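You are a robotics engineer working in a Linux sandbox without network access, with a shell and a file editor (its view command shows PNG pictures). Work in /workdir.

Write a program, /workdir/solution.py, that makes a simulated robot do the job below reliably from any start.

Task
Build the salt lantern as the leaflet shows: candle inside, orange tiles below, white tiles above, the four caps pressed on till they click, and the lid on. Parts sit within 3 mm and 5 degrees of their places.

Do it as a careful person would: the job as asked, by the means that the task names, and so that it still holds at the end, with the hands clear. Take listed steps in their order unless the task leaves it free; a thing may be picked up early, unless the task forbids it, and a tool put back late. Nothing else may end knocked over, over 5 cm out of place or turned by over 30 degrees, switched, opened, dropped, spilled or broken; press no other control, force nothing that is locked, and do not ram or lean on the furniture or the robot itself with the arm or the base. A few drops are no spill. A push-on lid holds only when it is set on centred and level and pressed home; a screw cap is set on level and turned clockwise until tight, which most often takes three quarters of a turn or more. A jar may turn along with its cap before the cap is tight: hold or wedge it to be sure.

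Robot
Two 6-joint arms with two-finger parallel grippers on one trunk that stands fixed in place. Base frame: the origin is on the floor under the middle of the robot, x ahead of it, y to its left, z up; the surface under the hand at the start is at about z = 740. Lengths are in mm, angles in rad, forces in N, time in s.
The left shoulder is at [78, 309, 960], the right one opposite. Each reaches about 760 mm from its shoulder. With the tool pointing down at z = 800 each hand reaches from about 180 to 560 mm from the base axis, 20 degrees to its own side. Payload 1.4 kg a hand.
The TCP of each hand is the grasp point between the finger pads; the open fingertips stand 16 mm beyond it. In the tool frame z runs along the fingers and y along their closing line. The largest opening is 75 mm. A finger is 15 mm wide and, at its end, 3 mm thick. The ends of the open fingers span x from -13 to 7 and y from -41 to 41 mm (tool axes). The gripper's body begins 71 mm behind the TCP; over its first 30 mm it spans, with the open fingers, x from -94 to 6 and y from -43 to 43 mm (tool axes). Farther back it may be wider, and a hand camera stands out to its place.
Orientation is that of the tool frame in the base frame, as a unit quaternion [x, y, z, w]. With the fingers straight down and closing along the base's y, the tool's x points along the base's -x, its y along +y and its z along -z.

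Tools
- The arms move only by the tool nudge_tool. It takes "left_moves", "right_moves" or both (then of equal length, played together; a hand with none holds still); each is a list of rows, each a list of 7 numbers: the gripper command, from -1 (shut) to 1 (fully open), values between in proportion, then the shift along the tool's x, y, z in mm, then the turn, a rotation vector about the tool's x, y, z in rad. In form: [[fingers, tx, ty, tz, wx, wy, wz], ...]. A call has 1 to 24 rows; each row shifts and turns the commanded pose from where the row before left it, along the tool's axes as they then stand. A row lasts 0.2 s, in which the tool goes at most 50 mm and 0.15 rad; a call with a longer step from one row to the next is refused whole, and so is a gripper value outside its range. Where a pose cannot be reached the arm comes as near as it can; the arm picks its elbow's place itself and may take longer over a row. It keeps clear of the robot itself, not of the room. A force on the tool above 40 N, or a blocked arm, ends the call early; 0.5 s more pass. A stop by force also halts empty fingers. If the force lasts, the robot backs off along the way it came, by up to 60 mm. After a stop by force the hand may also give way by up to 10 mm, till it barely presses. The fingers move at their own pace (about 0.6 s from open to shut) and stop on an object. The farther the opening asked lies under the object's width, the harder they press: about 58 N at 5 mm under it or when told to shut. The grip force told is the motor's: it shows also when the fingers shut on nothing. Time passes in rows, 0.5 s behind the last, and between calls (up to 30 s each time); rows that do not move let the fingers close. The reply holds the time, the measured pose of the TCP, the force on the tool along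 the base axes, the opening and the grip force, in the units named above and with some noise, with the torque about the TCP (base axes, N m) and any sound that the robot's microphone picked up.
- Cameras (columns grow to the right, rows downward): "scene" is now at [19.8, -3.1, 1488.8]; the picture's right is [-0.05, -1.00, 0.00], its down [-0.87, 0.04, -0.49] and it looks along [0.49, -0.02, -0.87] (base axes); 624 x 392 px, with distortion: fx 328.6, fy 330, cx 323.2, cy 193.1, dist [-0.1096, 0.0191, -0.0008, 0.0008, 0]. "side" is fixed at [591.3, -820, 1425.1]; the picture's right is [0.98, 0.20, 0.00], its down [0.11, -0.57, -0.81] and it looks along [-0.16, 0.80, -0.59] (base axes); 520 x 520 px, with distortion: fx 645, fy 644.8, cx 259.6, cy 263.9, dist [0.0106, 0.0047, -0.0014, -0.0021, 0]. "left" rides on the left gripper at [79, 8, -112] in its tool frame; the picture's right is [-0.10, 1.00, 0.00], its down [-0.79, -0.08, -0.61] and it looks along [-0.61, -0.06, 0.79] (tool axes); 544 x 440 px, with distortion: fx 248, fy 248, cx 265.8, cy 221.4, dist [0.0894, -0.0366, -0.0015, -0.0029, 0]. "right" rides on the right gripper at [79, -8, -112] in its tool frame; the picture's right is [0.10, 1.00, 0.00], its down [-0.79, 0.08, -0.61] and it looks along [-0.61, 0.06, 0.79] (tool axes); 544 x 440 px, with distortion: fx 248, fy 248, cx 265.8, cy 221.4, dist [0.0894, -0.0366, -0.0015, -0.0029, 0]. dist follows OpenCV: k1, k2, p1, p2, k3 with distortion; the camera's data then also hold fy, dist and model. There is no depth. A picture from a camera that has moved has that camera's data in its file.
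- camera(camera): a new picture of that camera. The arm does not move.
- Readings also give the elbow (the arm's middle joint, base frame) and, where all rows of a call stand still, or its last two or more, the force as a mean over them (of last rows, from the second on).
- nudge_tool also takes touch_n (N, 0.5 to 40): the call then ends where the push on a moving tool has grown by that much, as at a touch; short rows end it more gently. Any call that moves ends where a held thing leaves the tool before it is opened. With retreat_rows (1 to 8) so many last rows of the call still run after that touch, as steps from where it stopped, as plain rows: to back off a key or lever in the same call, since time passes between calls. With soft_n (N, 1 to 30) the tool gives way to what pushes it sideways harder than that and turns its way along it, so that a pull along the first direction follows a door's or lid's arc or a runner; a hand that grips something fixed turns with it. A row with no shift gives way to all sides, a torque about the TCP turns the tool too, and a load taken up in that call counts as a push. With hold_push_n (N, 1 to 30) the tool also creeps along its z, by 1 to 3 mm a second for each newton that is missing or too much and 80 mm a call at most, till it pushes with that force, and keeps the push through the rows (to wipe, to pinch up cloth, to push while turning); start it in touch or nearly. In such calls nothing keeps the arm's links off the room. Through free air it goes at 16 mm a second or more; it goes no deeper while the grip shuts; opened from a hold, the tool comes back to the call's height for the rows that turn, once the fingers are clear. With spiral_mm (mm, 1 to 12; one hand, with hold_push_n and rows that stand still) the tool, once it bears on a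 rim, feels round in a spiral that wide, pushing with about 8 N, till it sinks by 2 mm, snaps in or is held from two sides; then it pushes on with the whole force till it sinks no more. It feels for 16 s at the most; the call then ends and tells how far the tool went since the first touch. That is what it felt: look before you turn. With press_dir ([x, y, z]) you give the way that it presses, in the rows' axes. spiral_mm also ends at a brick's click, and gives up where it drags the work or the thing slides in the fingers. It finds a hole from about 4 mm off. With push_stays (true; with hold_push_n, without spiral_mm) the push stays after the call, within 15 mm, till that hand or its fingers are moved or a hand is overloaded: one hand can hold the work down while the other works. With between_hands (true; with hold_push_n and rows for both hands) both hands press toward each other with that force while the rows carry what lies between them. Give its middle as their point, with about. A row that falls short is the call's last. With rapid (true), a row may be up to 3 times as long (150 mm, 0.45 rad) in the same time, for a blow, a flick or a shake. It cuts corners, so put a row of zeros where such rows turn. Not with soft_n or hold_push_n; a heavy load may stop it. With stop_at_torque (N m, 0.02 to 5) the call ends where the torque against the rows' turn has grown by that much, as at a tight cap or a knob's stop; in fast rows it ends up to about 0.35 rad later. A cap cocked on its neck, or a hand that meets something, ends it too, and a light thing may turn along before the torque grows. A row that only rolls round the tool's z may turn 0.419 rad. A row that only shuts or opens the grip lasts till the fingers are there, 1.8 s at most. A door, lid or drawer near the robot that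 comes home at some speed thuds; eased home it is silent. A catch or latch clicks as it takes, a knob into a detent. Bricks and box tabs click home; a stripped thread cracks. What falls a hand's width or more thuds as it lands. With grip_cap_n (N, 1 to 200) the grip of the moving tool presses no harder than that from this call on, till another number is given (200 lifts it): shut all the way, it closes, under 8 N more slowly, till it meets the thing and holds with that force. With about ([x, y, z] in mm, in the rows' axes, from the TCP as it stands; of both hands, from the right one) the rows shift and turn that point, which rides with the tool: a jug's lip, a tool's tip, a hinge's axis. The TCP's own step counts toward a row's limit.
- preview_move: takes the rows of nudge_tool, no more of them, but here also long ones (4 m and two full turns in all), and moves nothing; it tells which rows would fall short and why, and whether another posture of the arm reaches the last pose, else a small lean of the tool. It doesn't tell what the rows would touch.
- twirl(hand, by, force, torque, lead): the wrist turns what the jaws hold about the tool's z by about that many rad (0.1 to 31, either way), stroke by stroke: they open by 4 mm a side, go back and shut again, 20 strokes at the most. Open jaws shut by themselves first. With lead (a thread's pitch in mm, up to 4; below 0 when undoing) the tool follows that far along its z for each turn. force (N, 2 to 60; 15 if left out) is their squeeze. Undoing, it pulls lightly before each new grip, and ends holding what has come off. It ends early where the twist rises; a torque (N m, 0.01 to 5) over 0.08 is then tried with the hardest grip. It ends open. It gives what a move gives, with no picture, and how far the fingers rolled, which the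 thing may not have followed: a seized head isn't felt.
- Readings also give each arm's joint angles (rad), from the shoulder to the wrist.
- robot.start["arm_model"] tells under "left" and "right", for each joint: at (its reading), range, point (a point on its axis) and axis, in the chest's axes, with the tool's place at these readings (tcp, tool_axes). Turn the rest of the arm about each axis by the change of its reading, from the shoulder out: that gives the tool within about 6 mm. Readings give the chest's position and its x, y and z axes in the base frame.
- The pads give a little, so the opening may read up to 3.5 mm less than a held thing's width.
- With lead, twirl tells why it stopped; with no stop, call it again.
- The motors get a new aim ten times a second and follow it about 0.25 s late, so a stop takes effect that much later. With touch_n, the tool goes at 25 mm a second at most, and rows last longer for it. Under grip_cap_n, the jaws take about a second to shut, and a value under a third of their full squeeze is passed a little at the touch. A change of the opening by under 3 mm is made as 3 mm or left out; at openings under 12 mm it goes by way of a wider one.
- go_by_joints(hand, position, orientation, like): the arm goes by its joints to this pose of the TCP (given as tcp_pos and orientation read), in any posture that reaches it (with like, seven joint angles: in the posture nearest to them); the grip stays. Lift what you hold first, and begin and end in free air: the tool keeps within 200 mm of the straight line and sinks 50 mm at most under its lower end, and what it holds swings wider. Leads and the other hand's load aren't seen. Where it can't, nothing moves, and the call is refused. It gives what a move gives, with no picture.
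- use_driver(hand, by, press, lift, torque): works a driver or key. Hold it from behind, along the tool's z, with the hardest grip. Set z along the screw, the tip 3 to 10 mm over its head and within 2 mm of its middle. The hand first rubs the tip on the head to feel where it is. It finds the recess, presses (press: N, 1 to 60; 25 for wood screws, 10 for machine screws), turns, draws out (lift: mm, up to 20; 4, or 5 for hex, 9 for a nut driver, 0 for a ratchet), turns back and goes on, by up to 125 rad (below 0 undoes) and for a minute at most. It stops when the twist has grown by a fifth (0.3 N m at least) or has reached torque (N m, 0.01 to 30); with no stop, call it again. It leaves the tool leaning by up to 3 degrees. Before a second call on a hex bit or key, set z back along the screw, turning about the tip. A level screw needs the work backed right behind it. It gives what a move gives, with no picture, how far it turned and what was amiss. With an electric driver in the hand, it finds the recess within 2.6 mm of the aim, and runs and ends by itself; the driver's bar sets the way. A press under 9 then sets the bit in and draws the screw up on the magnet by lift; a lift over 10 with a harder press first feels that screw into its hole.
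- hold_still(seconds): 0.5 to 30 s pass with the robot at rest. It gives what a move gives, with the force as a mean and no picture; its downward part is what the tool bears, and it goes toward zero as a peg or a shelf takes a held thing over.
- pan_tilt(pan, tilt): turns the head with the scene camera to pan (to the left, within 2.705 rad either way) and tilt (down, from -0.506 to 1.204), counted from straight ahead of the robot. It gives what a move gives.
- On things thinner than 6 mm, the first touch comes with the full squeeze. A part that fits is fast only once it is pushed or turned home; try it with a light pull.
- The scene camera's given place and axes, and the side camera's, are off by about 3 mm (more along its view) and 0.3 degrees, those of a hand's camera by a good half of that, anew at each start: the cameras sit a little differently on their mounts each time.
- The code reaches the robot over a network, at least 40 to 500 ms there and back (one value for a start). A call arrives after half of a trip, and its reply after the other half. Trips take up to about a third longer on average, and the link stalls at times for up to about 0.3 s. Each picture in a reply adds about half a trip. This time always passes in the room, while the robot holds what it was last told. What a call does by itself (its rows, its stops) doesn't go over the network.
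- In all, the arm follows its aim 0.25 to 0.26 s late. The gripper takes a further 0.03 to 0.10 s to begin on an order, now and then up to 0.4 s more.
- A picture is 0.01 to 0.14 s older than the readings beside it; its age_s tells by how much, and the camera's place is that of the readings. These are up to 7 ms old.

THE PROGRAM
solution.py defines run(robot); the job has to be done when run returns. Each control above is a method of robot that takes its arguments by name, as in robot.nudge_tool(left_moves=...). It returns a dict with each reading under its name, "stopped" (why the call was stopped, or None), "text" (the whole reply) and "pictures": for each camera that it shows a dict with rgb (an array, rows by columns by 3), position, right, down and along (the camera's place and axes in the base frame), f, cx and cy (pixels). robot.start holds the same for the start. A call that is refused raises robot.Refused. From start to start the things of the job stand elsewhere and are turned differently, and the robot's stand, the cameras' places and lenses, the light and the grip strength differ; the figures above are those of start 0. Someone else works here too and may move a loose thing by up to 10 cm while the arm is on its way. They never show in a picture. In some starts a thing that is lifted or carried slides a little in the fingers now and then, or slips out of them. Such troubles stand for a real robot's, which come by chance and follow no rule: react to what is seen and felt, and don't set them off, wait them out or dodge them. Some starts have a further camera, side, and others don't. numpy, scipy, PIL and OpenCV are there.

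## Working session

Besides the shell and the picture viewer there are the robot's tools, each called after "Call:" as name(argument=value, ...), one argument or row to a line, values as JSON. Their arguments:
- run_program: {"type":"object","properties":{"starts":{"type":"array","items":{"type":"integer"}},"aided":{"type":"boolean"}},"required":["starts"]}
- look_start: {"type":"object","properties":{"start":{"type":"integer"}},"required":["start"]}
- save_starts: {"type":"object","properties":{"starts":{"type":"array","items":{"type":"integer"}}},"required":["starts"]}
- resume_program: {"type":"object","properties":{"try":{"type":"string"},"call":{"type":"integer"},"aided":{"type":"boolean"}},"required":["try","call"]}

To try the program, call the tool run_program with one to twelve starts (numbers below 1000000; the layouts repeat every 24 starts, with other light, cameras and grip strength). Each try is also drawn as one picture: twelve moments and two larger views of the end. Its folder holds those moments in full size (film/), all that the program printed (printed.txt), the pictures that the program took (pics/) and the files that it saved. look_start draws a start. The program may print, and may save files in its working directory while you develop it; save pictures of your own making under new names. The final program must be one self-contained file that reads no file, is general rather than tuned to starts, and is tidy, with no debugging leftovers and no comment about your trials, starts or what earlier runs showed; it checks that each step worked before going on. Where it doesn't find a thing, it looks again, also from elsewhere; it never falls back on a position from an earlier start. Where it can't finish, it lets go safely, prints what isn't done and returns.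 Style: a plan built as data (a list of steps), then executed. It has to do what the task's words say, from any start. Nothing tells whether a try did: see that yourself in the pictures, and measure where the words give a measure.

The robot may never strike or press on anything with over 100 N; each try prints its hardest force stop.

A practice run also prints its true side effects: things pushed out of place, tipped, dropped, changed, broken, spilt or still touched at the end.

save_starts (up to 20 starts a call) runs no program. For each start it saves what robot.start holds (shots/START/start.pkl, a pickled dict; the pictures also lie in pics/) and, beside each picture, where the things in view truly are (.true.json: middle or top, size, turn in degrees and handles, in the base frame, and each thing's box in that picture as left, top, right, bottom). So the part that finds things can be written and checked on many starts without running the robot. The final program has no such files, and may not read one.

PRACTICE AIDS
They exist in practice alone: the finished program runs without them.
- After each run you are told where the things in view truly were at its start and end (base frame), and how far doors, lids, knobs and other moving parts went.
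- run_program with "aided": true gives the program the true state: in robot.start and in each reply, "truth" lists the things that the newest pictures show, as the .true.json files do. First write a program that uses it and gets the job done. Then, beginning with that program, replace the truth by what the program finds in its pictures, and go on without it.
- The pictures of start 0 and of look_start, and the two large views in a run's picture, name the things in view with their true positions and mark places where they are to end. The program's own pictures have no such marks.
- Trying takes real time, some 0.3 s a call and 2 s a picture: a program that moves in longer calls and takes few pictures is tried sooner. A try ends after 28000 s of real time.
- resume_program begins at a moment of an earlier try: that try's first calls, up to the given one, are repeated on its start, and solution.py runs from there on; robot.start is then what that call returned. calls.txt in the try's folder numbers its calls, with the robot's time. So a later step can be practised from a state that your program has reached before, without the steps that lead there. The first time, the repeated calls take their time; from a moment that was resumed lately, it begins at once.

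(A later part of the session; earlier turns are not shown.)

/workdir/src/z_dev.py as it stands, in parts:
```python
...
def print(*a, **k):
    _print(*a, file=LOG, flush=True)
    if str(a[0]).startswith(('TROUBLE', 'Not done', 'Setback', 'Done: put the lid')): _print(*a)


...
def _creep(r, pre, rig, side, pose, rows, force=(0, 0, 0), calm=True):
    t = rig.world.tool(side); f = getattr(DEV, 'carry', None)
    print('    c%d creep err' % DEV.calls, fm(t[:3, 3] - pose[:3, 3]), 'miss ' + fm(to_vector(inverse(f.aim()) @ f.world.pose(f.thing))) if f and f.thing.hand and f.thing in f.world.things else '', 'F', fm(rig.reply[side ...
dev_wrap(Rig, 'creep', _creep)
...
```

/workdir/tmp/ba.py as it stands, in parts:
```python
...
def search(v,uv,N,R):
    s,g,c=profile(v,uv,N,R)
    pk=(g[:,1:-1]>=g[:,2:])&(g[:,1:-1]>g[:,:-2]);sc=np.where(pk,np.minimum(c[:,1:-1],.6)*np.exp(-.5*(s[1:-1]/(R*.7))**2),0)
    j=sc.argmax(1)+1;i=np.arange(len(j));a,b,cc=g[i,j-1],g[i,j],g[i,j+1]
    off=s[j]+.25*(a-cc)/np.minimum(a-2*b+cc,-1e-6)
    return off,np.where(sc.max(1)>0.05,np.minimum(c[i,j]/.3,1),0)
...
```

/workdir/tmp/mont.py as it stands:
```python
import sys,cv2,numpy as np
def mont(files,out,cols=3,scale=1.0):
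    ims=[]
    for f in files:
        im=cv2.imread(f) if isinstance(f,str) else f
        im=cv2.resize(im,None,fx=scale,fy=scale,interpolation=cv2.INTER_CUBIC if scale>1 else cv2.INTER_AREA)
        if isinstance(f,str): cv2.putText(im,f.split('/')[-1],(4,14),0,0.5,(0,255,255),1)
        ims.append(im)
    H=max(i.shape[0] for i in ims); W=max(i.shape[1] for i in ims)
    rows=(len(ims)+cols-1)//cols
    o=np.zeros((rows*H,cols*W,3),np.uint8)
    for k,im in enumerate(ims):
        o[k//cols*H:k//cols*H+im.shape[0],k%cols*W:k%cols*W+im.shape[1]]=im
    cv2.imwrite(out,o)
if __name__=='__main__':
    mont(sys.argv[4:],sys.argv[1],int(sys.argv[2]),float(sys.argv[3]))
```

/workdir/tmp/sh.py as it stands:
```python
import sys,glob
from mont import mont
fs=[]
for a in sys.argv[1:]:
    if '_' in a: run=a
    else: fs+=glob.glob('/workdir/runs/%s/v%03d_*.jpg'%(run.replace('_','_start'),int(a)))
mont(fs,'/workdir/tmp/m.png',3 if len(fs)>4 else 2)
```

```bash
cd /workdir && sed -n 228,342p runs/024_start117/log.txt | sed 's/creep err/ce/' | cut -c1-150
```

```text
== take orange tile [449.9 -346.8 777.3] right tilt 25 head 4 w7 cost 2.9 pinch [-10.0 0.0 45.0] -> [426.3 -106.6 792.9] tilt 25 head -1 move 8 t=497
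    v63 right ok [-1.98  1.86  1.39] bas0.58
      orange tile steady fit 0.98/92 (5.0:0.1 s1.8) d[0.0 0.1 -0.0 0.1 0.0 0.1] TRUE [10.9 14.0 -0.3] tilt 0/0.2
    c237 ce [1.0 1.4 1.1]  F [-1.6 0.8 0.2] 
    v64 right ok [-0.55 -0.27  1.02] 
      orange tile steady fit 0.91/96 (5.0:0.6 s1.5) d[0.0 0.0 -0.0 -0.0 0.0 0.1] TRUE [11.0 14.1 -0.3] tilt 0/0.2
    c239 ce [-1.2 0.8 0.6]  F [0.4 -0.8 0.1] 
    c240 ce [0.6 0.1 -0.8]  F [0.0 0.3 0.2] 
    v65 right ok [-0.22 -0.21 -0.06] 
      orange tile steady fit 0.88/99 (5.0:0.7 s1.0) d[0.0 -0.0 -0.0 -0.0 0.0 0.0] TRUE [11.0 14.1 -0.3] tilt 0/0.2
    c242 grip 0 -> 7.0, tool moved [0.1 -0.1 0.1]
    v66 right ok [-0.22  0.08 -0.04] 
      orange tile(held) steady fit 0.78/51 (3.5:0.7 s0.6) d[0.2 -0.1 -0.0 -0.0 -0.1 0.1] TRUE [11.2 14.2 0.9] tilt 0/0.1
    c244 ce [0.1 -1.1 -3.3] miss [-29.4 240.7 -4.1 0.0 -0.2 6.2] F [2.5 -0.3 -0.7] 
    v67 right ok [-0.71 -0.12 -0.38] bas0.52
      orange tile(held) steady fit 0.90/104 (5.7:0.5 s2.0) d[-0.6 -0.3 -0.1 -0.1 0.3 0.1] TRUE [10.7 14.3 0.6] tilt 0/0.1
    v68 right ok [ 0.83 -1.36 -0.37] 
      orange tile(held) MOVED fit 0.82/109 (4.2:0.7 s2.3) d[15.1 0.6 6.6 0.5 -21.2 0.1] TRUE [10.1 13.3 -4.3] tilt 1/21.1 was 4.0:2.2
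    c250 ce [-0.1 -0.1 -1.9] miss [0.6 0.2 107.1 0.1 -0.6 0.2] F [0.3 0.9 -1.2] 
    v69 right ok [-0.53 -1.01 -2.26] 
      orange tile(held) steady fit 0.59/103 (2.6:1.7 s1.0) d[-0.0 0.1 -0.0 -0.0 -0.0 -0.1] TRUE [10.5 13.6 -1.8] tilt 20/1.1
    c252 ce [-1.1 -0.8 -0.3] miss [1.3 1.2 108.7 0.3 -0.2 0.2] F [-0.9 -1.0 -2.0] 
    c253 ce [0.3 -0.8 -0.7] miss [-0.3 0.8 108.3 0.0 0.1 0.0] F [-1.1 -1.1 -0.6] 
    c254 ce [-3.2 -0.5 -5.6] miss [4.0 1.2 94.9 0.6 -0.9 0.3] F [0.3 0.2 0.3] (0, 0, -1.5)
    c255 ce [19.5 5.0 40.2] miss [-25.9 -7.1 85.4 -1.8 7.1 -2.0] F [-7.3 -1.0 11.3] 
    c256 ce [23.7 6.1 39.7] miss [-30.9 -8.8 85.0 -2.5 8.1 -2.0] F [-2.6 -1.5 6.9] 
    c257 ce [0.4 -0.8 -2.8] miss [-0.2 1.0 106.2 0.2 -0.3 0.1] F [0.3 0.2 -1.2] 
    v70 right ok [-0.8   1.1   0.06] pos0.24
      orange tile(held) LOST fit 0.45/88 (2.5:2.1 s1.1) d[-0.0 0.0 0.0 0.0 -0.0 -0.0] TRUE [11.1 12.9 -2.2] tilt 21/0.3 was 2.5:2.1
    c259 ce [0.5 -0.1 -0.7] miss [-0.4 0.1 108.3 -0.0 -0.0 0.0] F [-0.2 1.5 0.0] 
    c260 ce [-5.0 -3.5 -8.5] miss [6.4 4.1 92.1 0.5 -1.6 0.1] F [0.0 -0.2 -0.6] (0, 0, -1.5)
    c261 ce [-1.3 -0.5 -0.3] miss [1.6 0.4 44.7 -0.1 -0.3 -0.1] F [-0.3 -0.6 -1.0] 
    c262 grip 22 -> 21.9, tool moved [0.3 -0.8 -0.1]
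    c263 ce [-0.1 -0.6 -0.1]  F [0.1 0.5 -0.4] 
    v71 right ok [ 0.54 -0.61 -0.26] pos0.34 pos0.30 pos0.19
      orange tile MOVED fit 1.00/9 (1.1:0.0 s3.0) d[-0.1 2.5 26.2 -2.4 0.0 -0.2] TRUE [0.6 16.7 -20.1] tilt 5/2.4
   LOOK CLOSER orange tile call 265
    v72 left ok [ 0.97  0.58 -0.82] ora0.40 bas0.48 pos0.50 pos0.47
    v73 right ok [ 1.47 -1.29  1.91] ora0.51 pos0.37 pos0.21
    v74 right ok [0.75 0.21 2.34] ora0.19 hol0.39 pos0.31 pos0.34 pos0.27 can0.33
   EXAMINE orange tile [426.4 -107.1 793.0] v72..74 seats 1 -> [423.4 -105.6 797.8] lean 175 yaw 178  TRUE orange [3.6 11.6 1.2] tilt 5 yaw 0.0
Setback: the orange tile doesn't sit in its place.
## state at call 279 orange tile
== take orange tile [423.4 -105.6 797.8] right tilt 25 head -2 w7 cost 12.3 pinch [-10.0 0.0 45.0] -> [427.1 -107.0 792.9] tilt 20 head -2 move 9 t=61
    v75 right ok [ 1.12 -1.67  0.25] ora0.13 pos0.21 pos0.47 pos0.16
      orange tile steady fit 0.75/12 (0.9:0.3 s2.9) d[0.5 -1.7 -1.3 1.4 -1.0 2.0] TRUE [3.5 9.3 2.6] tilt 5/4.3
    c285 ce [0.3 -1.4 2.1]  F [1.5 0.8 -0.2] 
    v76 right ok [-0.07  0.21  0.32] ora0.06 pos0.14 pos0.11
      orange tile LOST fit 0.00/0 (35.8:7.7 s2.9) d[0.0 0.0 0.0 -0.0 -0.0 -0.0] TRUE [3.5 9.4 2.6] tilt 5/4.3
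    c287 ce [0.3 -1.3 1.2]  F [-0.3 -0.2 0.2] 
    c288 ce [0.8 0.1 0.5]  F [0.1 0.3 -0.4] 
    v77 right ok [-0.17 -0.06 -0.34] ora0.07 pos0.18 pos0.12
      orange tile LOST fit 0.00/0 (37.0:6.3 s2.5) d[0.0 0.0 0.0 0.0 -0.0 -0.0] TRUE [3.4 9.3 2.6] tilt 5/4.3
    c290 grip 0 -> 7.0, tool moved [0.2 -1.7 -0.0]
    v78 right ok [ 0.22 -0.43  0.14] ora0.01 pos0.14 pos0.15 can0.53
      orange tile(held) LOST fit 0.00/8 (0.0:1.0 s0.1) d[0.0 0.0 0.0 -0.0 -0.0 -0.0] TRUE [3.2 12.7 2.6] tilt 6/4.7
    c292 ce [1.6 0.1 -2.3] miss [-0.1 -0.1 16.3 2.8 3.8 1.8] F [3.1 2.1 -1.9] 
    v79 right ok [ 0.07  0.39 -0.79] ora0.28 pos0.36
      orange tile(held) steady fit 0.91/91 (3.6:0.5 s1.7) d[0.4 -0.2 -0.1 0.1 -0.2 -0.5] TRUE [3.4 12.7 2.4] tilt 5/4.3
    v80 right ok [-0.45  1.14  0.73] pos0.12
      orange tile(held) steady fit 0.81/101 (3.3:1.2 s0.5) d[-0.0 0.1 -0.0 0.1 0.0 -0.0] TRUE [3.8 13.0 2.6] tilt 2/0.8
    c298 ce [0.2 -0.9 -3.2] miss [0.1 1.0 105.8 0.2 -0.3 -0.2] F [-2.9 -1.2 -2.6] 
    v81 right ok [-0.01  0.08  0.69] ora0.09 pos0.60
      orange tile(held) steady fit 0.81/97 (3.1:1.1 s0.2) d[-0.0 0.0 -0.0 0.0 0.0 0.0] TRUE [3.2 12.3 2.6] tilt 1/0.3
    c300 ce [0.6 0.0 -0.8] miss [-0.5 0.2 108.2 0.3 -0.0 -0.0] F [-0.3 -0.3 -1.2] 
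    c301 ce [-0.5 -0.6 3.1] miss [0.3 0.8 103.6 0.2 0.2 0.2] F [-0.9 -0.5 2.2] (0, 0, -1.5)
    c302 ce [-1.3 0.5 -0.2] miss [1.6 -0.5 108.8 0.0 -0.2 0.0] F [-0.7 -0.4 -2.1] 
    v82 right ok [ 0.12 -0.44 -0.16] ora0.28 pos0.23
      orange tile(held) steady fit 0.79/94 (2.9:1.2 s0.2) d[-0.0 -0.0 -0.0 -0.0 0.0 0.0] TRUE [3.5 12.4 2.4] tilt 1/0.2
    c304 ce [0.5 -0.5 -0.3] miss [-0.7 0.6 108.6 0.1 0.2 0.1] F [0.3 0.6 -0.3] 
    c305 ce [-1.8 -0.9 -4.9] miss [2.8 1.4 95.7 0.5 -1.1 0.1] F [-2.2 -1.0 -1.9] (0, 0, -1.5)
    c306 ce [0.6 -0.3 -0.2] miss [-0.5 0.1 32.8 -0.1 -0.1 -0.0] F [0.3 -0.5 -1.1] 
    c307 grip 22 -> 21.9, tool moved [0.3 0.3 0.1]
    c308 ce [0.3 -0.6 -2.6]  F [4.3 2.6 0.8] 
    v83 right ok [ 0.45 -0.39 -0.15] ora0.09 pos0.34 pos0.33 pos0.16
      orange tile steady fit 0.50/46 (1.2:1.7 s0.3) d[-0.0 0.2 0.0 -0.0 -0.0 -0.1] TRUE [0.4 12.8 6.0] tilt 5/0.1
## state at call 310 orange tile
== take orange tile [442.9 -267.8 777.3] right tilt 25 head 5 w7 cost 3.4 pinch [0.0 0.0 45.0] -> [475.0 -62.0 793.0] tilt 25 head 88 move 10 t=683
    v84 right ok [-1.14  1.73  0.8 ] pos0.20 ora0.29
      orange tile steady fit 1.00/85 (5.2:0.0 s1.7) d[0.0 -0.1 0.0 -0.0 0.0 -0.0] TRUE [8.2 13.8 -0.3] tilt 0/0.4
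    c315 ce [-1.0 0.4 -0.6]  F [-0.9 -0.2 -0.2] 
    v85 right ok [0.03 0.44 1.19] pos0.10 cap0.58 ora0.19
      orange tile steady fit 0.90/94 (5.1:0.7 s0.6) d[0.0 -0.0 -0.0 -0.0 -0.0 0.0] TRUE [8.2 13.8 -0.3] tilt 0/0.4
    c317 ce [-0.7 -0.9 -1.7]  F [0.0 0.4 -0.6] 
    c318 ce [0.7 0.5 -0.2]  F [0.3 0.5 0.2] 
    v86 right ok [-0.05 -0.09 -0.08] pos0.13 ora0.24
      orange tile steady fit 0.95/94 (5.4:0.5 s0.6) d[0.0 -0.0 0.0 -0.0 0.0 0.0] TRUE [8.2 13.8 -0.3] tilt 0/0.4
    c320 grip 0 -> 7.0, tool moved [-0.2 0.7 0.1]
    v87 right ok [-0.02 -0.75  0.04] pos0.12 cap0.58 ora0.27
      orange tile(held) steady fit 0.70/43 (2.6:0.9 s1.3) d[-0.1 0.0 -0.1 0.0 0.4 0.1] TRUE [8.3 14.5 0.8] tilt 1/0.7
    c322 ce [0.1 1.7 -1.1] miss [205.0 -25.6 -1.6 0.6 -0.1 -82.9] F [-1.0 0.1 -1.0] 
    v88 right ok [-0.66  0.38 -0.51] pos0.14 ora0.34
      orange tile(held) steady fit 0.98/88 (3.9:0.1 s1.5) d[-0.4 0.3 -0.0 0.4 0.2 -0.3] TRUE [7.7 13.7 0.4] tilt 1/1.0
    lag [-1.4 -1.3 -7.8]
    v89 right ok [ 1.7  -2.03  0.14] ora0.24 bas0.60 pos0.19 pos0.07 pos0.57 ora0.13
      orange tile(held) steady fit 0.85/88 (3.5:0.5 s1.1) d[0.1 0.0 -0.0 0.1 -0.1 -0.1] TRUE [2.5 15.0 0.9] tilt 2/0.9
    c329 ce [-0.7 0.3 -3.0] miss [-0.2 -1.0 106.0 -0.3 -0.2 0.1] F [-4.0 -0.6 -1.7] 
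    v90 right ok [ 0.75 -0.45  0.6 ] ora0.17 bas0.52 pos0.22 pos0.23 pos0.59 ora0.09
      orange tile(held) steady fit 0.78/79 (2.7:0.7 s0.9) d[-0.0 0.0 -0.0 0.1 -0.0 -0.1] TRUE [2.4 14.6 1.4] tilt 1/0.1
    c331 ce [0.5 -0.9 -1.5] miss [0.6 0.4 107.5 -0.2 0.1 0.2] F [-1.8 -0.4 -1.2] 
    c332 ce [-1.7 0.7 -2.2] miss [-0.7 -1.9 106.8 -0.2 -0.1 -0.0] F [-2.9 -2.1 -2.4] 
    c333 ce [1.1 -0.5 -0.4] miss [0.3 1.2 108.6 0.0 -0.0 0.0] F [0.2 0.2 -0.1] 
    c334 ce [-0.6 -1.1 -3.3] miss [1.6 -1.1 97.1 -0.6 -0.6 -0.3] F [-5.0 -1.9 -1.4] (0, 0, -1.5)
    c335 ce [0.6 0.7 0.6] miss [-0.9 0.6 88.6 -0.0 -0.0 -0.4] F [-0.7 0.6 -1.1] 
    c336 ce [-0.8 0.1 -0.1] miss [0.1 -1.0 14.8 -0.2 -0.3 -0.3] F [-0.5 -0.6 -0.5] 
    c337 grip 22 -> 21.9, tool moved [1.3 0.4 -1.1]
    c338 ce [1.0 0.1 -1.6]  F [0.9 0.5 -0.9] 
    v91 right ok [ 1.04 -0.61  1.63] pos0.15
      orange tile MOVED fit 0.62/16 (1.0:0.8 s4.1) d[-0.0 3.6 15.0 -2.4 0.1 -1.7] TRUE [-1.1 8.7 -14.0] tilt 0/2.4
   LOOK CLOSER orange tile call 340
    v92 left ok [-0.35  0.04  1.27] pos0.33
    v93 right ok [ 1.74 -2.37  1.91] whi0.53 pos0.20 pos0.60 ora0.60
    v94 right ok [ 0.38 -1.02 -3.93] bas0.58 pos0.26
   EXAMINE orange tile [474.5 -62.5 793.0] v92..94 seats 1 -> [474.6 -68.6 796.7] lean 175 yaw 89  TRUE orange [3.4 14.6 -2.7] tilt 0 yaw 91.0
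Setback: the orange tile doesn't sit in its place.
```

```bash
cd /workdir && python3 tmp/sh.py 024_117 68 69 70 71 73 79
```

```text
(no output)
```

View /workdir/tmp/m.png

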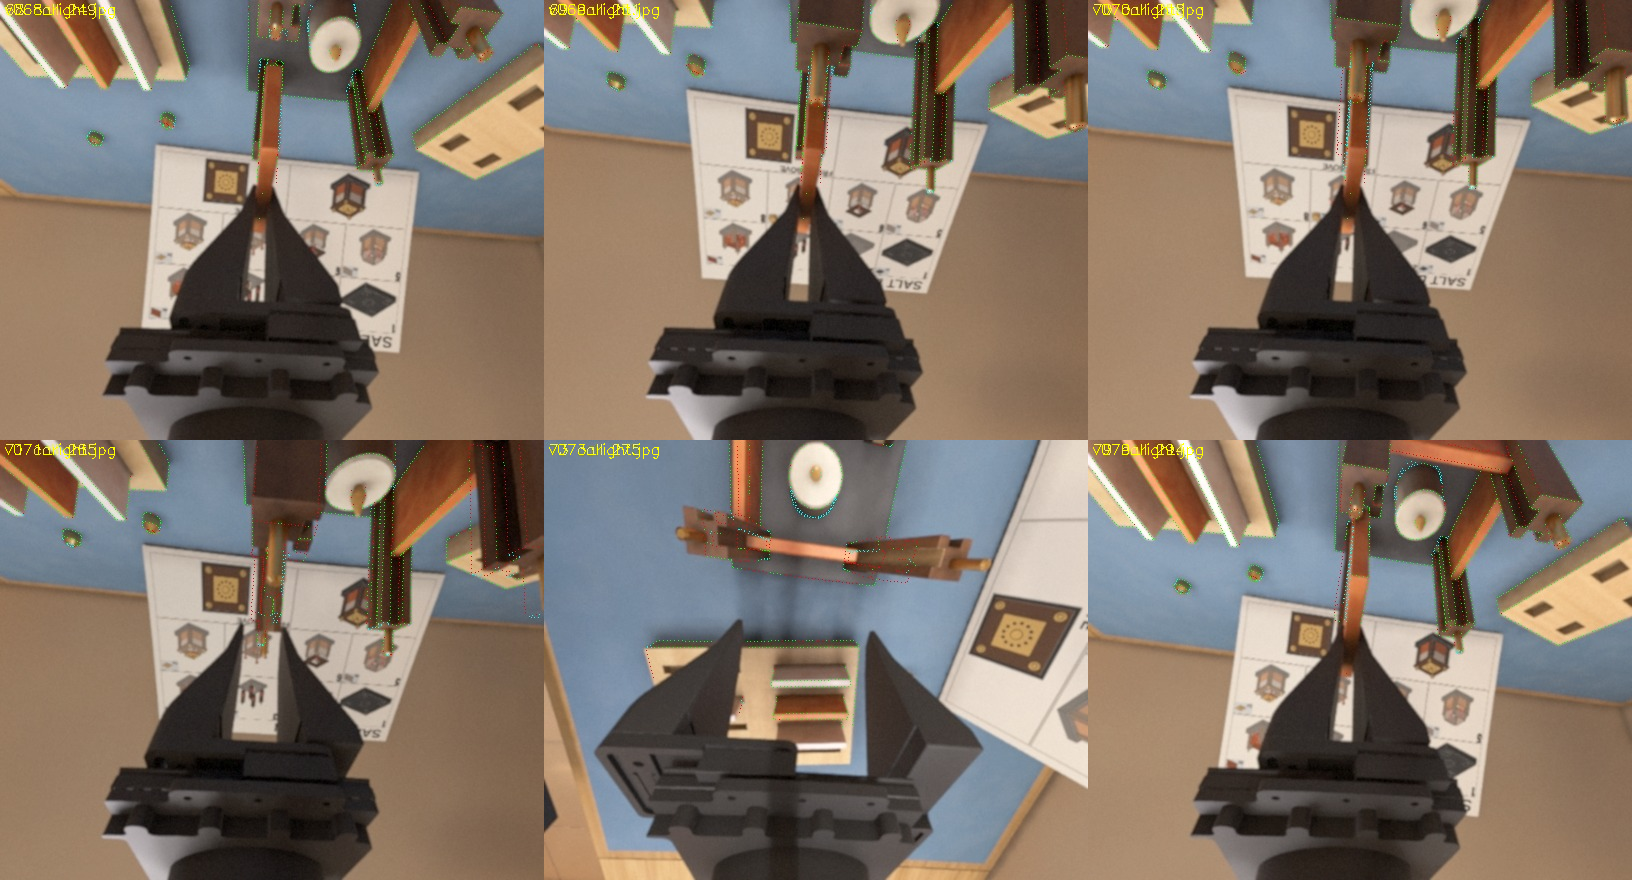

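```bash
cd /workdir && cat > tmp/slides.py <<'E'
import re,glob,sys,numpy as np
for f in sorted(sum((glob.glob('/workdir/runs/%s*/log.txt'%a) for a in sys.argv[1:]),[])):
    v=0
    for l in open(f):
        if l.startswith('== take'): pin=re.search(r'pinch \[(.*?)\]',l)[1]
        m=re.match(r'    v(\d+) ',l)
        if m: v=m[1]
        m=re.match(r'\s+(.*)\(held\) (MOVED|LOST|steady) fit (\S+)/\S+ \((.*?)\) d\[(.*?)\] (TRUE.*tilt (\d+)/(\S+)(.*))?',l)
        if m:
            d=np.array(m[5].split(),float);bad=m[7] and abs(min(float(m[7]),180-float(m[7]))-min(float(m[8]),180-float(m[8])))>2.5
            if np.linalg.norm(d[:3])>2.8 or abs(d[3:]).max()>2.5 or bad: print(f[14:-8],'v'+v,m[1][:6],m[2],m[3],m[4],d.round(0),'tilt',m[7],m[8],m[9],'pinch',pin,'BAD' if bad else '')
E
python3 tmp/slides.py 015 016 019 021 024 | grep -v 024_start112 | cut -c1-170
```

```text
015_start11 v13 candle MOVED 0.89 6.3:0.8 s1.9 [-1.  0.  1.  0.  4. -0.] tilt 2 4.3  was 5.2:1.8 pinch 0.0 0.0 30.0 
015_start2 v12 candle MOVED 0.95 7.2:0.3 s2.5 [-2.  0.  1.  1.  3. -0.] tilt 4 4.3  was 5.7:2.0 pinch 0.0 0.0 30.0 
015_start2 v58 orange MOVED 1.00 4.7:0.0 s1.8 [ 0.  0. -8.  1. -2. -0.] tilt 1 1.4  was 2.0:1.7 pinch 0.0 0.0 45.0 
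015_start2 v100 white  MOVED 0.97 4.3:0.1 s1.4 [ 1. -0. -4. -0. -1. -0.] tilt 1 0.6  was 3.0:1.0 pinch 0.0 0.0 45.0 
015_start3 v95 white  MOVED 0.86 3.8:0.4 s2.1 [ 0. -0. -4. -0. -0. -0.] tilt 1 0.9  was 2.2:1.7 pinch 0.0 0.0 45.0 
015_start3 v150 lid MOVED 0.68 6.3:3.1 s2.8 [ 0. -1.  1. -4. -1.  1.] tilt 4 3.8  was 2.6:6.6 pinch 0.0 0.0 23.0 
015_start6 v11 candle MOVED 0.83 5.4:1.1 s2.0 [ 1. -3.  1. -0. -1. -1.] tilt 0 1.1  was 3.4:3.2 pinch 0.0 0.0 30.0 
015_start6 v12 candle MOVED 0.89 7.2:0.9 s2.0 [ -0.   2. -15.   3.   0.  -0.] tilt 2 2.4  was 2.3:4.2 pinch 0.0 0.0 30.0 
015_start6 v58 orange steady 0.92 2.7:0.6 s1.0 [-0. -0. -0.  0.  0.  0.] tilt 4 0.4  pinch -10.0 0.0 45.0 BAD
015_start6 v59 orange steady 0.89 2.8:0.5 s0.8 [-0.  0. -0.  0.  0. -0.] tilt 4 1.0  pinch -10.0 0.0 45.0 BAD
015_start6 v60 orange steady 0.88 2.6:0.7 s0.4 [ 0.  0. -0.  0.  0. -0.] tilt 3 0.2  pinch -10.0 0.0 45.0 BAD
015_start6 v61 orange steady 0.90 2.7:0.6 s0.4 [ 0.  0. -0.  0.  0. -0.] tilt 3 0.3  pinch -10.0 0.0 45.0 BAD
015_start7 v29 post MOVED 0.85 5.9:1.6 s1.6 [ -4.  -1. -20.  -0.   3.  -0.] tilt 1 3.1  was 3.1:3.9 pinch 0.0 0.0 104.0 
015_start7 v30 post MOVED 0.97 7.1:0.3 s1.2 [ 4. -0.  0. -0. -2. -0.] tilt 2 2.3  was 5.8:1.6 pinch 0.0 0.0 104.0 
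015_start8 v101 white  MOVED 0.93 4.1:0.3 s3.3 [-4.  0.  3.  1.  2.  0.] tilt 1 1.9  was 3.1:1.3 pinch 10.0 0.0 45.0 
015_start8 v102 white  steady 0.91 5.3:0.6 s2.6 [ 2.  0.  3.  0. -3.  0.] tilt 1 2.1  pinch 10.0 0.0 45.0 
015_start8 v103 white  MOVED 0.78 4.8:1.2 s1.7 [-1. -0.  3. -0. -1.  0.] tilt 1 1.0  was 4.0:2.0 pinch 10.0 0.0 45.0 
015_start9 v12 candle MOVED 0.95 6.8:0.4 s2.3 [ 1. -0. -0. -0.  3.  0.] tilt 0 2.8  was 5.1:2.0 pinch 0.0 0.0 30.0 BAD
015_start9 v89 white  MOVED 0.94 4.6:0.3 s2.4 [ 3.  0. -3.  0. -4.  0.] tilt 3 4.1  was 3.4:1.1 pinch 10.0 0.0 45.0 
016_start11 v18 candle steady 0.84 6.2:1.2 s3.4 [-1.  2.  1.  3.  2.  0.] tilt 2 4.1  pinch 0.0 -0.0 30.0 
016_start2 v13 candle MOVED 0.90 6.6:0.8 s1.6 [-2.  2.  1.  2.  2. -0.] tilt 3 4.0  was 5.8:1.7 pinch 0.0 0.0 30.0 
016_start2 v85 white  MOVED 0.99 3.9:0.0 s1.5 [-0. -0. -4. -0.  1. -0.] tilt 1 1.4  was 2.8:0.9 pinch 0.0 0.0 45.0 
019_start102 v12 candle MOVED 0.99 6.7:0.1 s3.2 [ 0. -1. -9. -2. -1.  0.] tilt 1 2.1  was 2.6:3.9 pinch 0.0 0.0 30.0 
019_start102 v50 post MOVED 0.99 9.2:0.0 s4.1 [ 0. -0.  3.  2. -0. -1.] tilt 1 1.7  was 4.1:1.9 pinch 0.0 0.0 80.0 
019_start106 v13 candle MOVED 1.00 7.6:0.0 s2.3 [ -0.   0. -16.  -1.   0.  -0.] tilt 1 0.9  was 3.2:3.9 pinch -0.0 0.0 30.0 
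021_start104 v13 candle MOVED 0.93 7.1:0.6 s1.5 [-2.  2.  2.  2.  2.  0.] tilt 1 2.7  was 6.3:1.6 pinch 0.0 0.0 30.0 
021_start105 v39 post MOVED 0.84 7.3:2.3 s1.2 [ 0.  0. -5. -0. -0. -0.] tilt 1 0.1  was 5.8:2.9 pinch 0.0 0.0 80.0 
021_start105 v90 white  MOVED 0.85 5.1:0.6 s1.1 [  0.   0. -14.  -0.  -0.  -0.] tilt 1 0.8  was 2.1:2.0 pinch 10.0 0.0 38.0 
021_start106 v30 post MOVED 0.98 5.8:0.1 s1.5 [ 0.  2. -3.  1. -0.  0.] tilt 1 0.6  was 4.5:1.2 pinch 0.0 0.0 80.0 
021_start106 v54 orange MOVED 0.97 4.9:0.1 s1.7 [-2. -0. -3. -0.  2. -0.] tilt 2 2.3  was 3.3:1.7 pinch -10.0 0.0 45.0 
024_start114 v28 post MOVED 0.96 7.6:0.4 s3.1 [ -0.  -0. -20.  -0.   3.   0.] tilt 1 3.1  was 2.2:2.6 pinch 0.0 0.0 80.0 
024_start114 v29 post steady 0.96 7.3:0.7 s1.0 [ 0.  0. -0.  0. -0.  0.] tilt 4 0.2  pinch 0.0 0.0 80.0 BAD
024_start114 v30 post steady 0.94 7.2:0.8 s0.6 [ 0.  0. -0.  0.  0.  0.] tilt 4 0.4  pinch 0.0 0.0 80.0 BAD
024_start114 v76 orange MOVED 0.95 4.0:0.3 s3.2 [-0. -0. -6. -0. -1.  0.] tilt 0 0.6  was 2.2:1.6 pinch 0.0 0.0 45.0 
024_start114 v164 lid MOVED 0.84 5.4:1.0 s3.0 [-1.  1. -2.  5.  5. -0.] tilt 6 6.7  was 3.3:5.3 pinch 0.0 0.0 24.0 
024_start115 v13 candle MOVED 0.91 8.0:0.8 s1.8 [-1.  1. -2.  3.  2. -0.] tilt 2 4.0  was 3.9:4.8 pinch 0.0 0.0 30.0 
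024_start115 v105 white  MOVED 0.86 3.5:0.4 s2.7 [-2. -0. -2. -0.  4.  0.] tilt 3 4.0  was 2.3:1.5 pinch -10.0 0.0 38.0 
024_start116 v18 candle steady 0.89 7.6:0.9 s3.3 [-0.  2.  1.  4.  1.  0.] tilt 2 4.1  pinch 0.0 0.0 30.0 
024_start117 v13 candle MOVED 0.93 8.2:0.6 s1.6 [-2.  1.  1.  2.  3.  0.] tilt 2 3.8  was 7.0:1.9 pinch 0.0 0.0 30.0 
024_start117 v68 orange MOVED 0.82 4.2:0.7 s2.3 [ 15.   1.   7.   0. -21.   0.] tilt 1 21.1  was 4.0:2.2 pinch -10.0 0.0 45.0 BAD
024_start117 v69 orange steady 0.59 2.6:1.7 s1.0 [-0.  0. -0. -0. -0. -0.] tilt 20 1.1  pinch -10.0 0.0 45.0 BAD
024_start117 v70 orange LOST 0.45 2.5:2.1 s1.1 [-0.  0.  0.  0. -0. -0.] tilt 21 0.3  was 2.5:2.1 pinch -10.0 0.0 45.0 BAD
024_start118 v150 cap MOVED 0.89 2.7:0.4 s1.3 [ 0. -0.  1. -7.  2.  0.] tilt None None None pinch 0.0 0.0 4.8 
024_start119 v128 white  MOVED 0.83 3.6:0.5 s2.2 [-2. -0. -2. -0.  2.  0.] tilt 2 2.0  was 2.3:1.4 pinch -10.0 0.0 38.0 
024_start121 v18 candle MOVED 0.91 7.8:0.8 s2.1 [-2.  0.  1.  1.  3.  0.] tilt 2 3.3  was 6.7:1.9 pinch 0.0 0.0 30.0 
024_start121 v40 post MOVED 0.84 6.6:1.5 s1.3 [-2. -0. -9. -0.  0. -0.] tilt 0 0.5  was 4.4:2.4 pinch 0.0 0.0 80.0 
024_start121 v66 orange MOVED 0.95 4.5:0.2 s3.2 [-0.  0. -6.  0.  0.  0.] tilt 1 0.5  was 2.7:1.3 pinch 0.0 0.0 45.0 
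024_start121 v98 white  MOVED 0.84 4.1:0.7 s1.5 [ 1. -0. -7. -0. -1. -0.] tilt 0 0.8  was 2.2:1.7 pinch 0.0 0.0 45.0 
024_start122 v69 orange MOVED 0.97 5.2:0.1 s2.3 [  0.  -1. -11.  -1.   0.  -0.] tilt 1 1.3  was 2.5:1.4 pinch 0.0 0.0 45.0 
024_start123 v85 white  MOVED 0.92 4.2:0.3 s3.2 [ 0. -0. -6. -0.  0. -0.] tilt 1 0.4  was 1.8:2.1 pinch 0.0 0.0 45.0 
024_start124 v25 post MOVED 0.93 4.6:0.4 s1.4 [-4. -0.  1. -0.  3. -0.] tilt 1 3.3  was 4.1:1.6 pinch 0.0 0.0 80.0 
024_start124 v26 post steady 0.97 3.8:0.1 s0.5 [ 0. -0. -0. -0.  0. -0.] tilt 3 0.4  pinch 0.0 0.0 80.0 BAD
024_start124 v27 post steady 0.82 3.7:1.4 s0.2 [ 0. -0. -0. -0.  0. -0.] tilt 3 0.2  pinch 0.0 0.0 80.0 BAD
024_start124 v28 post steady 0.81 3.7:1.4 s0.2 [ 0.  0. -0.  0.  0. -0.] tilt 3 0.2  pinch 0.0 0.0 80.0 BAD
```

```bash
cd /workdir && sed -n 536,560p runs/024_start117/log.txt | sed 's/creep err/ce/' | cut -c1-150; python3 tmp/sh.py 024_117 145 146 147 148 149 155
```

```text
== take frame [220.5 46.6 759.2] left tilt 30 head -92 w33 cost 2.5 pinch [0.0 46.5 6.8] -> [427.4 -62.3 877.5] tilt 30 head -2 move 15 t=1192
    v143 left ok [ 0.92 -0.96 -0.37] rac0.59 pos0.55
      frame steady fit 0.98/384 (13.1:0.4 s4.7) d[-0.2 -0.1 -0.1 0.1 -0.0 -0.1] TRUE [-0.5 8.2 -0.1] tilt 0/0.1
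    c540 ce [0.0 -0.4 0.2]  F [-0.3 0.1 0.7] 
    v144 left ok [ 0.18 -0.8   0.07] 
      frame steady fit 0.99/332 (13.0:0.2 s2.1) d[0.0 0.0 0.0 0.0 -0.0 -0.0] TRUE [-0.6 8.2 -0.1] tilt 0/0.0
    c542 grip 0 -> 32.1, tool moved [0.3 -0.2 0.1]
    v145 left ok [-0.11 -0.07 -0.01] 
      frame(held) steady fit 0.98/309 (12.6:0.3 s0.9) d[0.2 0.1 0.1 0.0 -0.1 0.1] TRUE [-0.8 8.4 0.9] tilt 0/0.0
    c544 ce [0.8 0.1 -2.2] miss [-209.4 102.5 -106.1 0.2 0.0 -90.1] F [0.4 -0.1 -1.0] 
   !! stopped in row 8 (left hand): the held thing left the tool; the commanded pose is now the measured one ['stopped in row 8 (left hand): the held 
   give_up at call 545 the left arm fell short: stopped in row 8 (left hand): the held thing left the tool; the commanded pose is now the measured one
    c546 grip 0 -> 0.0, tool moved [0.1 0.2 -0.4]
    c547 grip 0 -> 0.0, tool moved [0.0 0.0 0.0]
    c548 grip 0 -> 0.0, tool moved [0.0 0.0 0.0]
    c549 grip 55 -> 55.1, tool moved [-0.0 -0.1 0.0]
    c550 ce [0.6 -0.1 -2.0]  F [1.0 -0.8 -1.5] 
Setback: the left arm fell short: stopped in row 8 (left hand): the held thing left the tool; the commanded pose is now the measured one.
## state at call 551 frame
    v146 scene ok  pos0.55
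   suspects v146 frame ['[200.6 62.6 753.2]']
    v147 left ok [ 1.99 -1.5  -0.29] bas0.36
    v148 left ok [-1.57 -1.04  1.79] 
    v149 right ok [ 1.74 -1.58 -0.52] 
   EXAMINE frame [200.6 62.6 753.2] v147..149 seats 1 -> None
```

View /workdir/tmp/m.png

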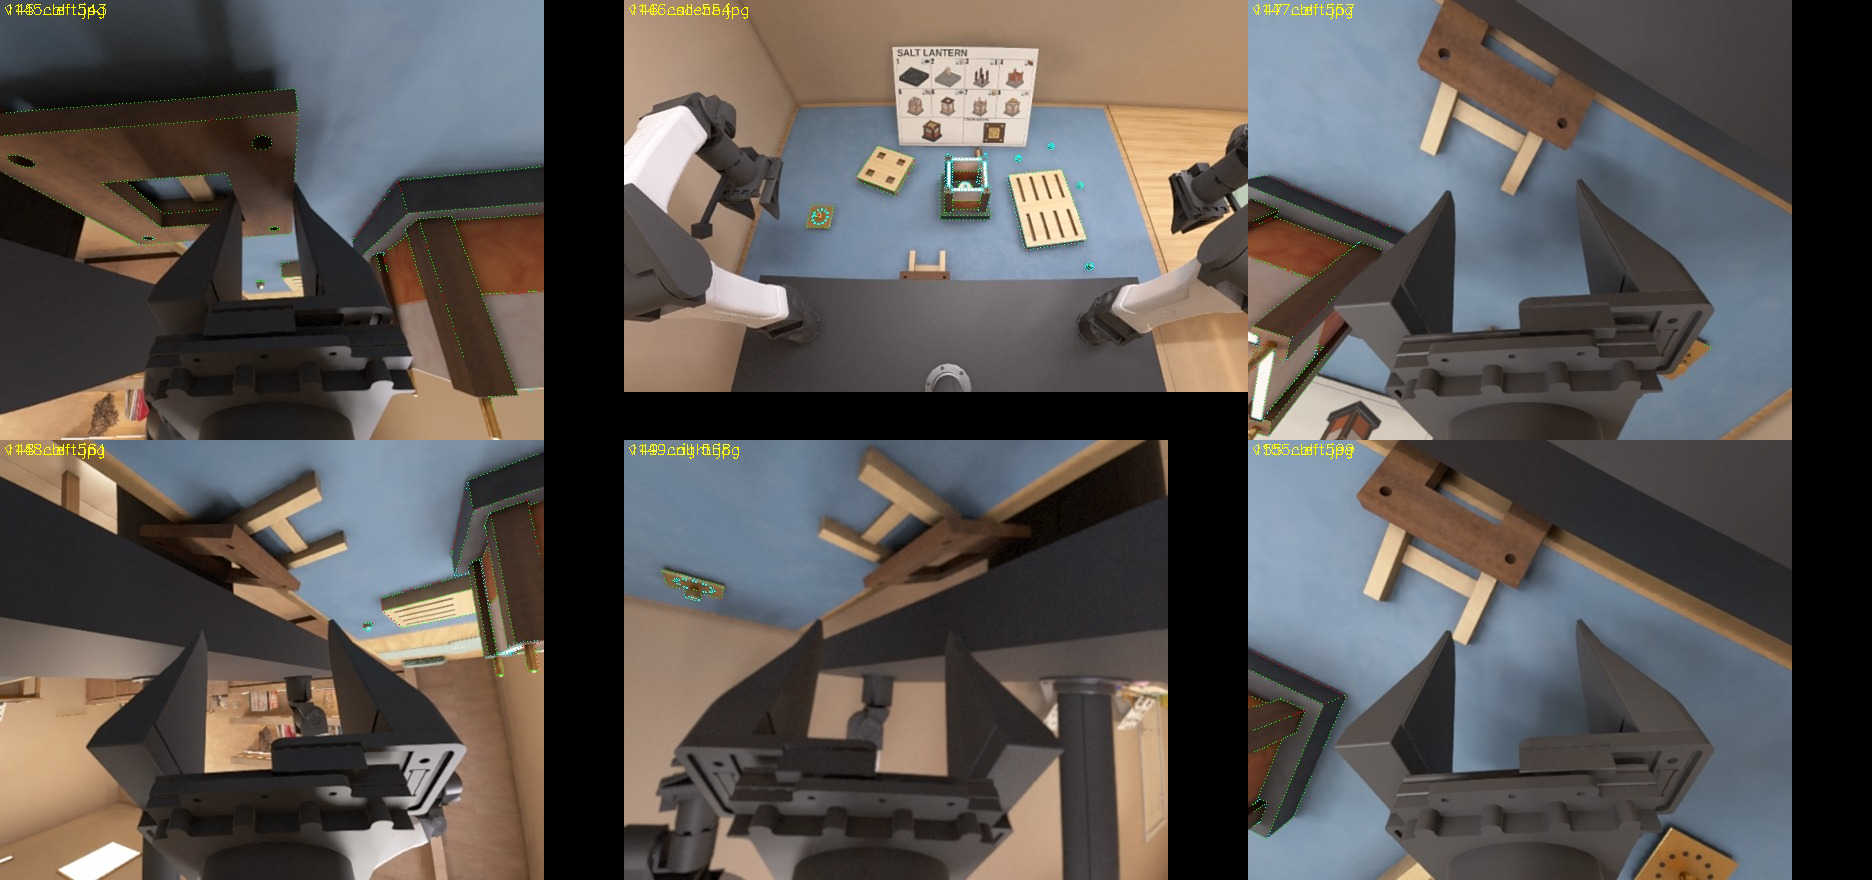

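```bash
cd /workdir && sed -n 578,730p runs/024_start118/log.txt | sed 's/creep err/ce/' | grep -v "steady" | cut -c1-130 | head -120
```

```text
== take cap [185.0 -142.3 748.7] right tilt -25 head 0 w18 cost 13.9 pinch [0.0 0.0 6.0] -> [372.5 -98.5 891.9] tilt -25 head 135 
   !! None ['the right forearm leant on something, up to 8 N']
   !! None ['the right forearm leant on something, up to 8 N']
    lag [12.7 7.1 6.9]
    v154 right ok [ 3.35 -0.3  -0.74] 
   !! None ['the right forearm leant on something, up to 23 N']
   !! None ['the right forearm leant on something, up to 27 N', 'heard: pop']
    c592 ce [41.8 28.2 21.3]  F [-2.4 -1.4 7.0] 
    v155 right ok [ 0.04 -1.12  0.09] 
   !! stopped in row 6 (right hand): the arm was blocked (forearm on something outside); the commanded pose is now the measured on
   give_up at call 594 the right arm fell short: stopped in row 6 (right hand): the arm was blocked (forearm on something outside)
   !! None ['stops so far: 1']
    c595 grip 36 -> 35.8, tool moved [-0.3 -0.4 0.1]
   !! stopped in row 2 (right hand): the arm was blocked; the commanded pose is now the measured one ['the right forearm leant on 
Setback: the right arm fell short: stopped in row 6 (right hand): the arm was blocked (forearm on something outside); the commande
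## state at call 596 cap
== take cap [184.8 -142.3 748.7] right tilt -25 head 0 w18 cost 16.0 pinch [0.0 0.0 6.0] -> [372.4 -98.5 891.9] tilt -25 head 135 
   !! None ['the right forearm leant on something, up to 7 N', 'stops so far: 2']
   !! None ['the right forearm leant on something, up to 5 N', 'stops so far: 2']
   give_up at call 598 something holds the right hand back
   !! None ['the right forearm leant on something, up to 5 N', 'stops so far: 2']
    c599 grip 36 -> 35.8, tool moved [0.0 -0.0 0.0]
   !! None ['the right forearm leant on something, up to 5 N', 'stops so far: 2']
    c600 ce [-0.1 -0.7 -1.6]  F [-0.9 0.4 -0.3] 
   !! None ['stops so far: 2']
Setback: something holds the right hand back.
## state at call 601 cap
== take cap [184.8 -142.3 748.7] right tilt -25 head 0 w18 cost 18.3 pinch [0.0 0.0 6.0] -> [372.4 -98.5 891.9] tilt -25 head 135 
   !! None ['the right forearm leant on something, up to 9 N', 'stops so far: 2']
   !! None ['the right forearm leant on something, up to 8 N', 'stops so far: 2']
   give_up at call 603 something holds the right hand back
   !! None ['the right forearm leant on something, up to 8 N', 'stops so far: 2']
    c604 grip 36 -> 35.8, tool moved [-0.0 -0.1 0.0]
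   !! None ['the right forearm leant on something, up to 8 N', 'stops so far: 2']
    c605 ce [-0.2 0.1 -1.1]  F [2.3 2.4 -0.4] 
   !! None ['stops so far: 2']
Setback: something holds the right hand back.
## state at call 606 cap
== take cap [184.8 -142.3 748.7] right tilt -25 head 0 w18 cost 21.5 pinch [0.0 0.0 6.0] -> [372.4 -98.5 891.9] tilt -25 head 135 
   !! None ['the right forearm leant on something, up to 6 N', 'stops so far: 2']
   !! None ['the right forearm leant on something, up to 8 N', 'stops so far: 2']
    lag [4.8 4.3 5.9]
    v156 right ok [-0.41 -0.87 -0.09] 
   !! None ['the right forearm leant on something, up to 31 N', 'stops so far: 2']
   !! stopped in row 5 (right hand): the arm was blocked (forearm on something outside); the commanded pose is now the measured on
   give_up at call 611 the right arm fell short: stopped in row 5 (right hand): the arm was blocked (forearm on something outside)
   !! None ['the right forearm leant on something, up to 7 N', 'stops so far: 3']
    c612 grip 36 -> 35.8, tool moved [0.0 -0.2 -0.2]
   !! None ['the right forearm leant on something, up to 9 N', 'heard: snap', 'stops so far: 3']
    c613 ce [-3.6 -5.8 -7.5]  F [-1.5 -1.2 1.2] 
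   !! None ['stops so far: 3']
Setback: the right arm fell short: stopped in row 5 (right hand): the arm was blocked (forearm on something outside); the commande
## state at call 614 cap
== take cap [184.8 -142.2 748.7] left tilt -30 head 30 w18 cost 19.2 pinch [0.0 0.0 6.9] -> [372.4 -98.5 891.9] tilt -30 head 60 m
   !! None ['stops so far: 3']
   !! None ['stops so far: 3']
   !! None ['stops so far: 3']
   !! None ['stops so far: 3']
   !! None ['stops so far: 3']
    v157 left ok [ 0.38  2.69 -0.98] rac0.05 bas0.60
   !! None ['the left forearm leant on something, up to 5 N', 'stops so far: 3']
   !! None ['the left forearm leant on something, up to 9 N', 'stops so far: 3']
    c622 ce [10.7 -16.7 24.9]  F [-1.2 2.0 1.9] 
    v158 left ok [2.4  0.25 0.82] 
   !! None ['the left forearm leant on something, up to 10 N', 'stops so far: 3']
    c624 ce [13.2 -18.1 25.7]  F [0.4 0.4 2.4] 
   !! None ['the left forearm leant on something, up to 11 N', 'stops so far: 3']
    c625 ce [12.9 -19.5 24.9]  F [-1.3 1.2 2.2] 
   !! None ['the left forearm leant on something, up to 12 N', 'stops so far: 3']
    c626 ce [13.4 -19.9 23.8]  F [-1.5 1.8 2.2] 
   give_up at call 626 the left hand doesn't get to its place
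   !! None ['the left forearm leant on something, up to 11 N', 'stops so far: 3']
    c627 grip 36 -> 35.9, tool moved [0.0 0.0 0.0]
   !! None ['the left forearm leant on something, up to 11 N', 'stops so far: 3']
    c628 ce [-3.5 5.0 -10.5]  F [0.3 0.2 0.8] 
   !! None ['stops so far: 3']
Setback: the left hand doesn't get to its place.
## state at call 629 cap
== take cap [184.5 -142.3 748.7] right tilt -30 head 30 w18 cost 23.9 pinch [0.0 0.0 6.9] -> [372.3 -98.3 891.9] tilt -30 head 135
   !! None ['stops so far: 3']
   !! None ['stops so far: 3']
   !! None ['stops so far: 3']
   !! None ['stops so far: 3']
   !! None ['stops so far: 3']
    v159 right ok [ 0.6  -1.56  1.11] 
   !! None ['stops so far: 3']
   !! None ['stops so far: 3']
    c637 ce [-1.2 -0.6 2.0]  F [0.1 -0.1 0.7] 
    v160 right ok [0.16 0.18 0.4 ] bas0.28
   !! None ['stops so far: 3']
    c639 ce [-0.8 -0.5 1.3]  F [1.2 1.0 -0.5] 
   !! None ['stops so far: 3']
    c640 ce [-1.0 -0.6 1.1]  F [-0.2 0.1 1.3] 
   !! None ['stops so far: 3']
    c641 ce [-0.2 -0.8 1.2]  F [0.6 0.0 1.2] 
    v161 right ok [-0.1   0.02 -0.12] bas0.27
   !! None ['stops so far: 3']
    c643 grip 0 -> 16.8, tool moved [0.1 -0.0 0.1]
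    v162 right ok [-0.17  0.06 -0.01] bas0.27
   !! None ['stops so far: 3']
    c645 ce [1.5 0.1 -2.0] miss [-43.5 185.9 -130.5 -0.3 0.2 -105.1] F [1.4 0.5 0.7] 
   !! None ['stops so far: 3']
    v163 right ok [ 1.1  -0.93 -1.88] 
   !! None ['stops so far: 3']
   !! None ['stops so far: 3']
   !! None ['stops so far: 3']
    v164 right ok [-0.66 -0.22 -1.37] pos0.32
   !! None ['stops so far: 3']
    c652 ce [-0.5 0.2 -0.3] miss [0.2 0.6 13.7 0.2 0.2 0.1] F [-1.1 0.0 -0.8] 
    v165 right ok [-0.08  0.68 -0.62] pos0.29
   !! None ['stops so far: 3']
    c654 ce [0.6 -0.4 0.2] miss [-0.4 -0.6 14.2 -0.0 -0.1 0.0] F [0.4 1.7 -0.6] 
   !! None ['stops so far: 3']
    c655 ce [0.7 -0.2 2.8] miss [-0.3 -0.9 8.4 -0.6 0.2 0.1] F [0.8 1.3 3.0] (0, 0, -1.5)
   !! None ['stops so far: 3']
    c656 ce [-0.5 0.1 -0.5] miss [0.0 0.5 13.5 0.1 0.2 0.2] F [-0.5 0.4 -0.5] 
    v166 right ok [-0.15 -0.44  0.25] bas0.16 pos0.34 fra0.49
   !! None ['stops so far: 3']
    c658 ce [-1.7 1.6 -3.8] miss [1.8 1.9 1.6 0.6 -0.6 0.2] F [0.6 0.1 0.8] (0, 0, -1.5)
   !! None ['stops so far: 3']
```

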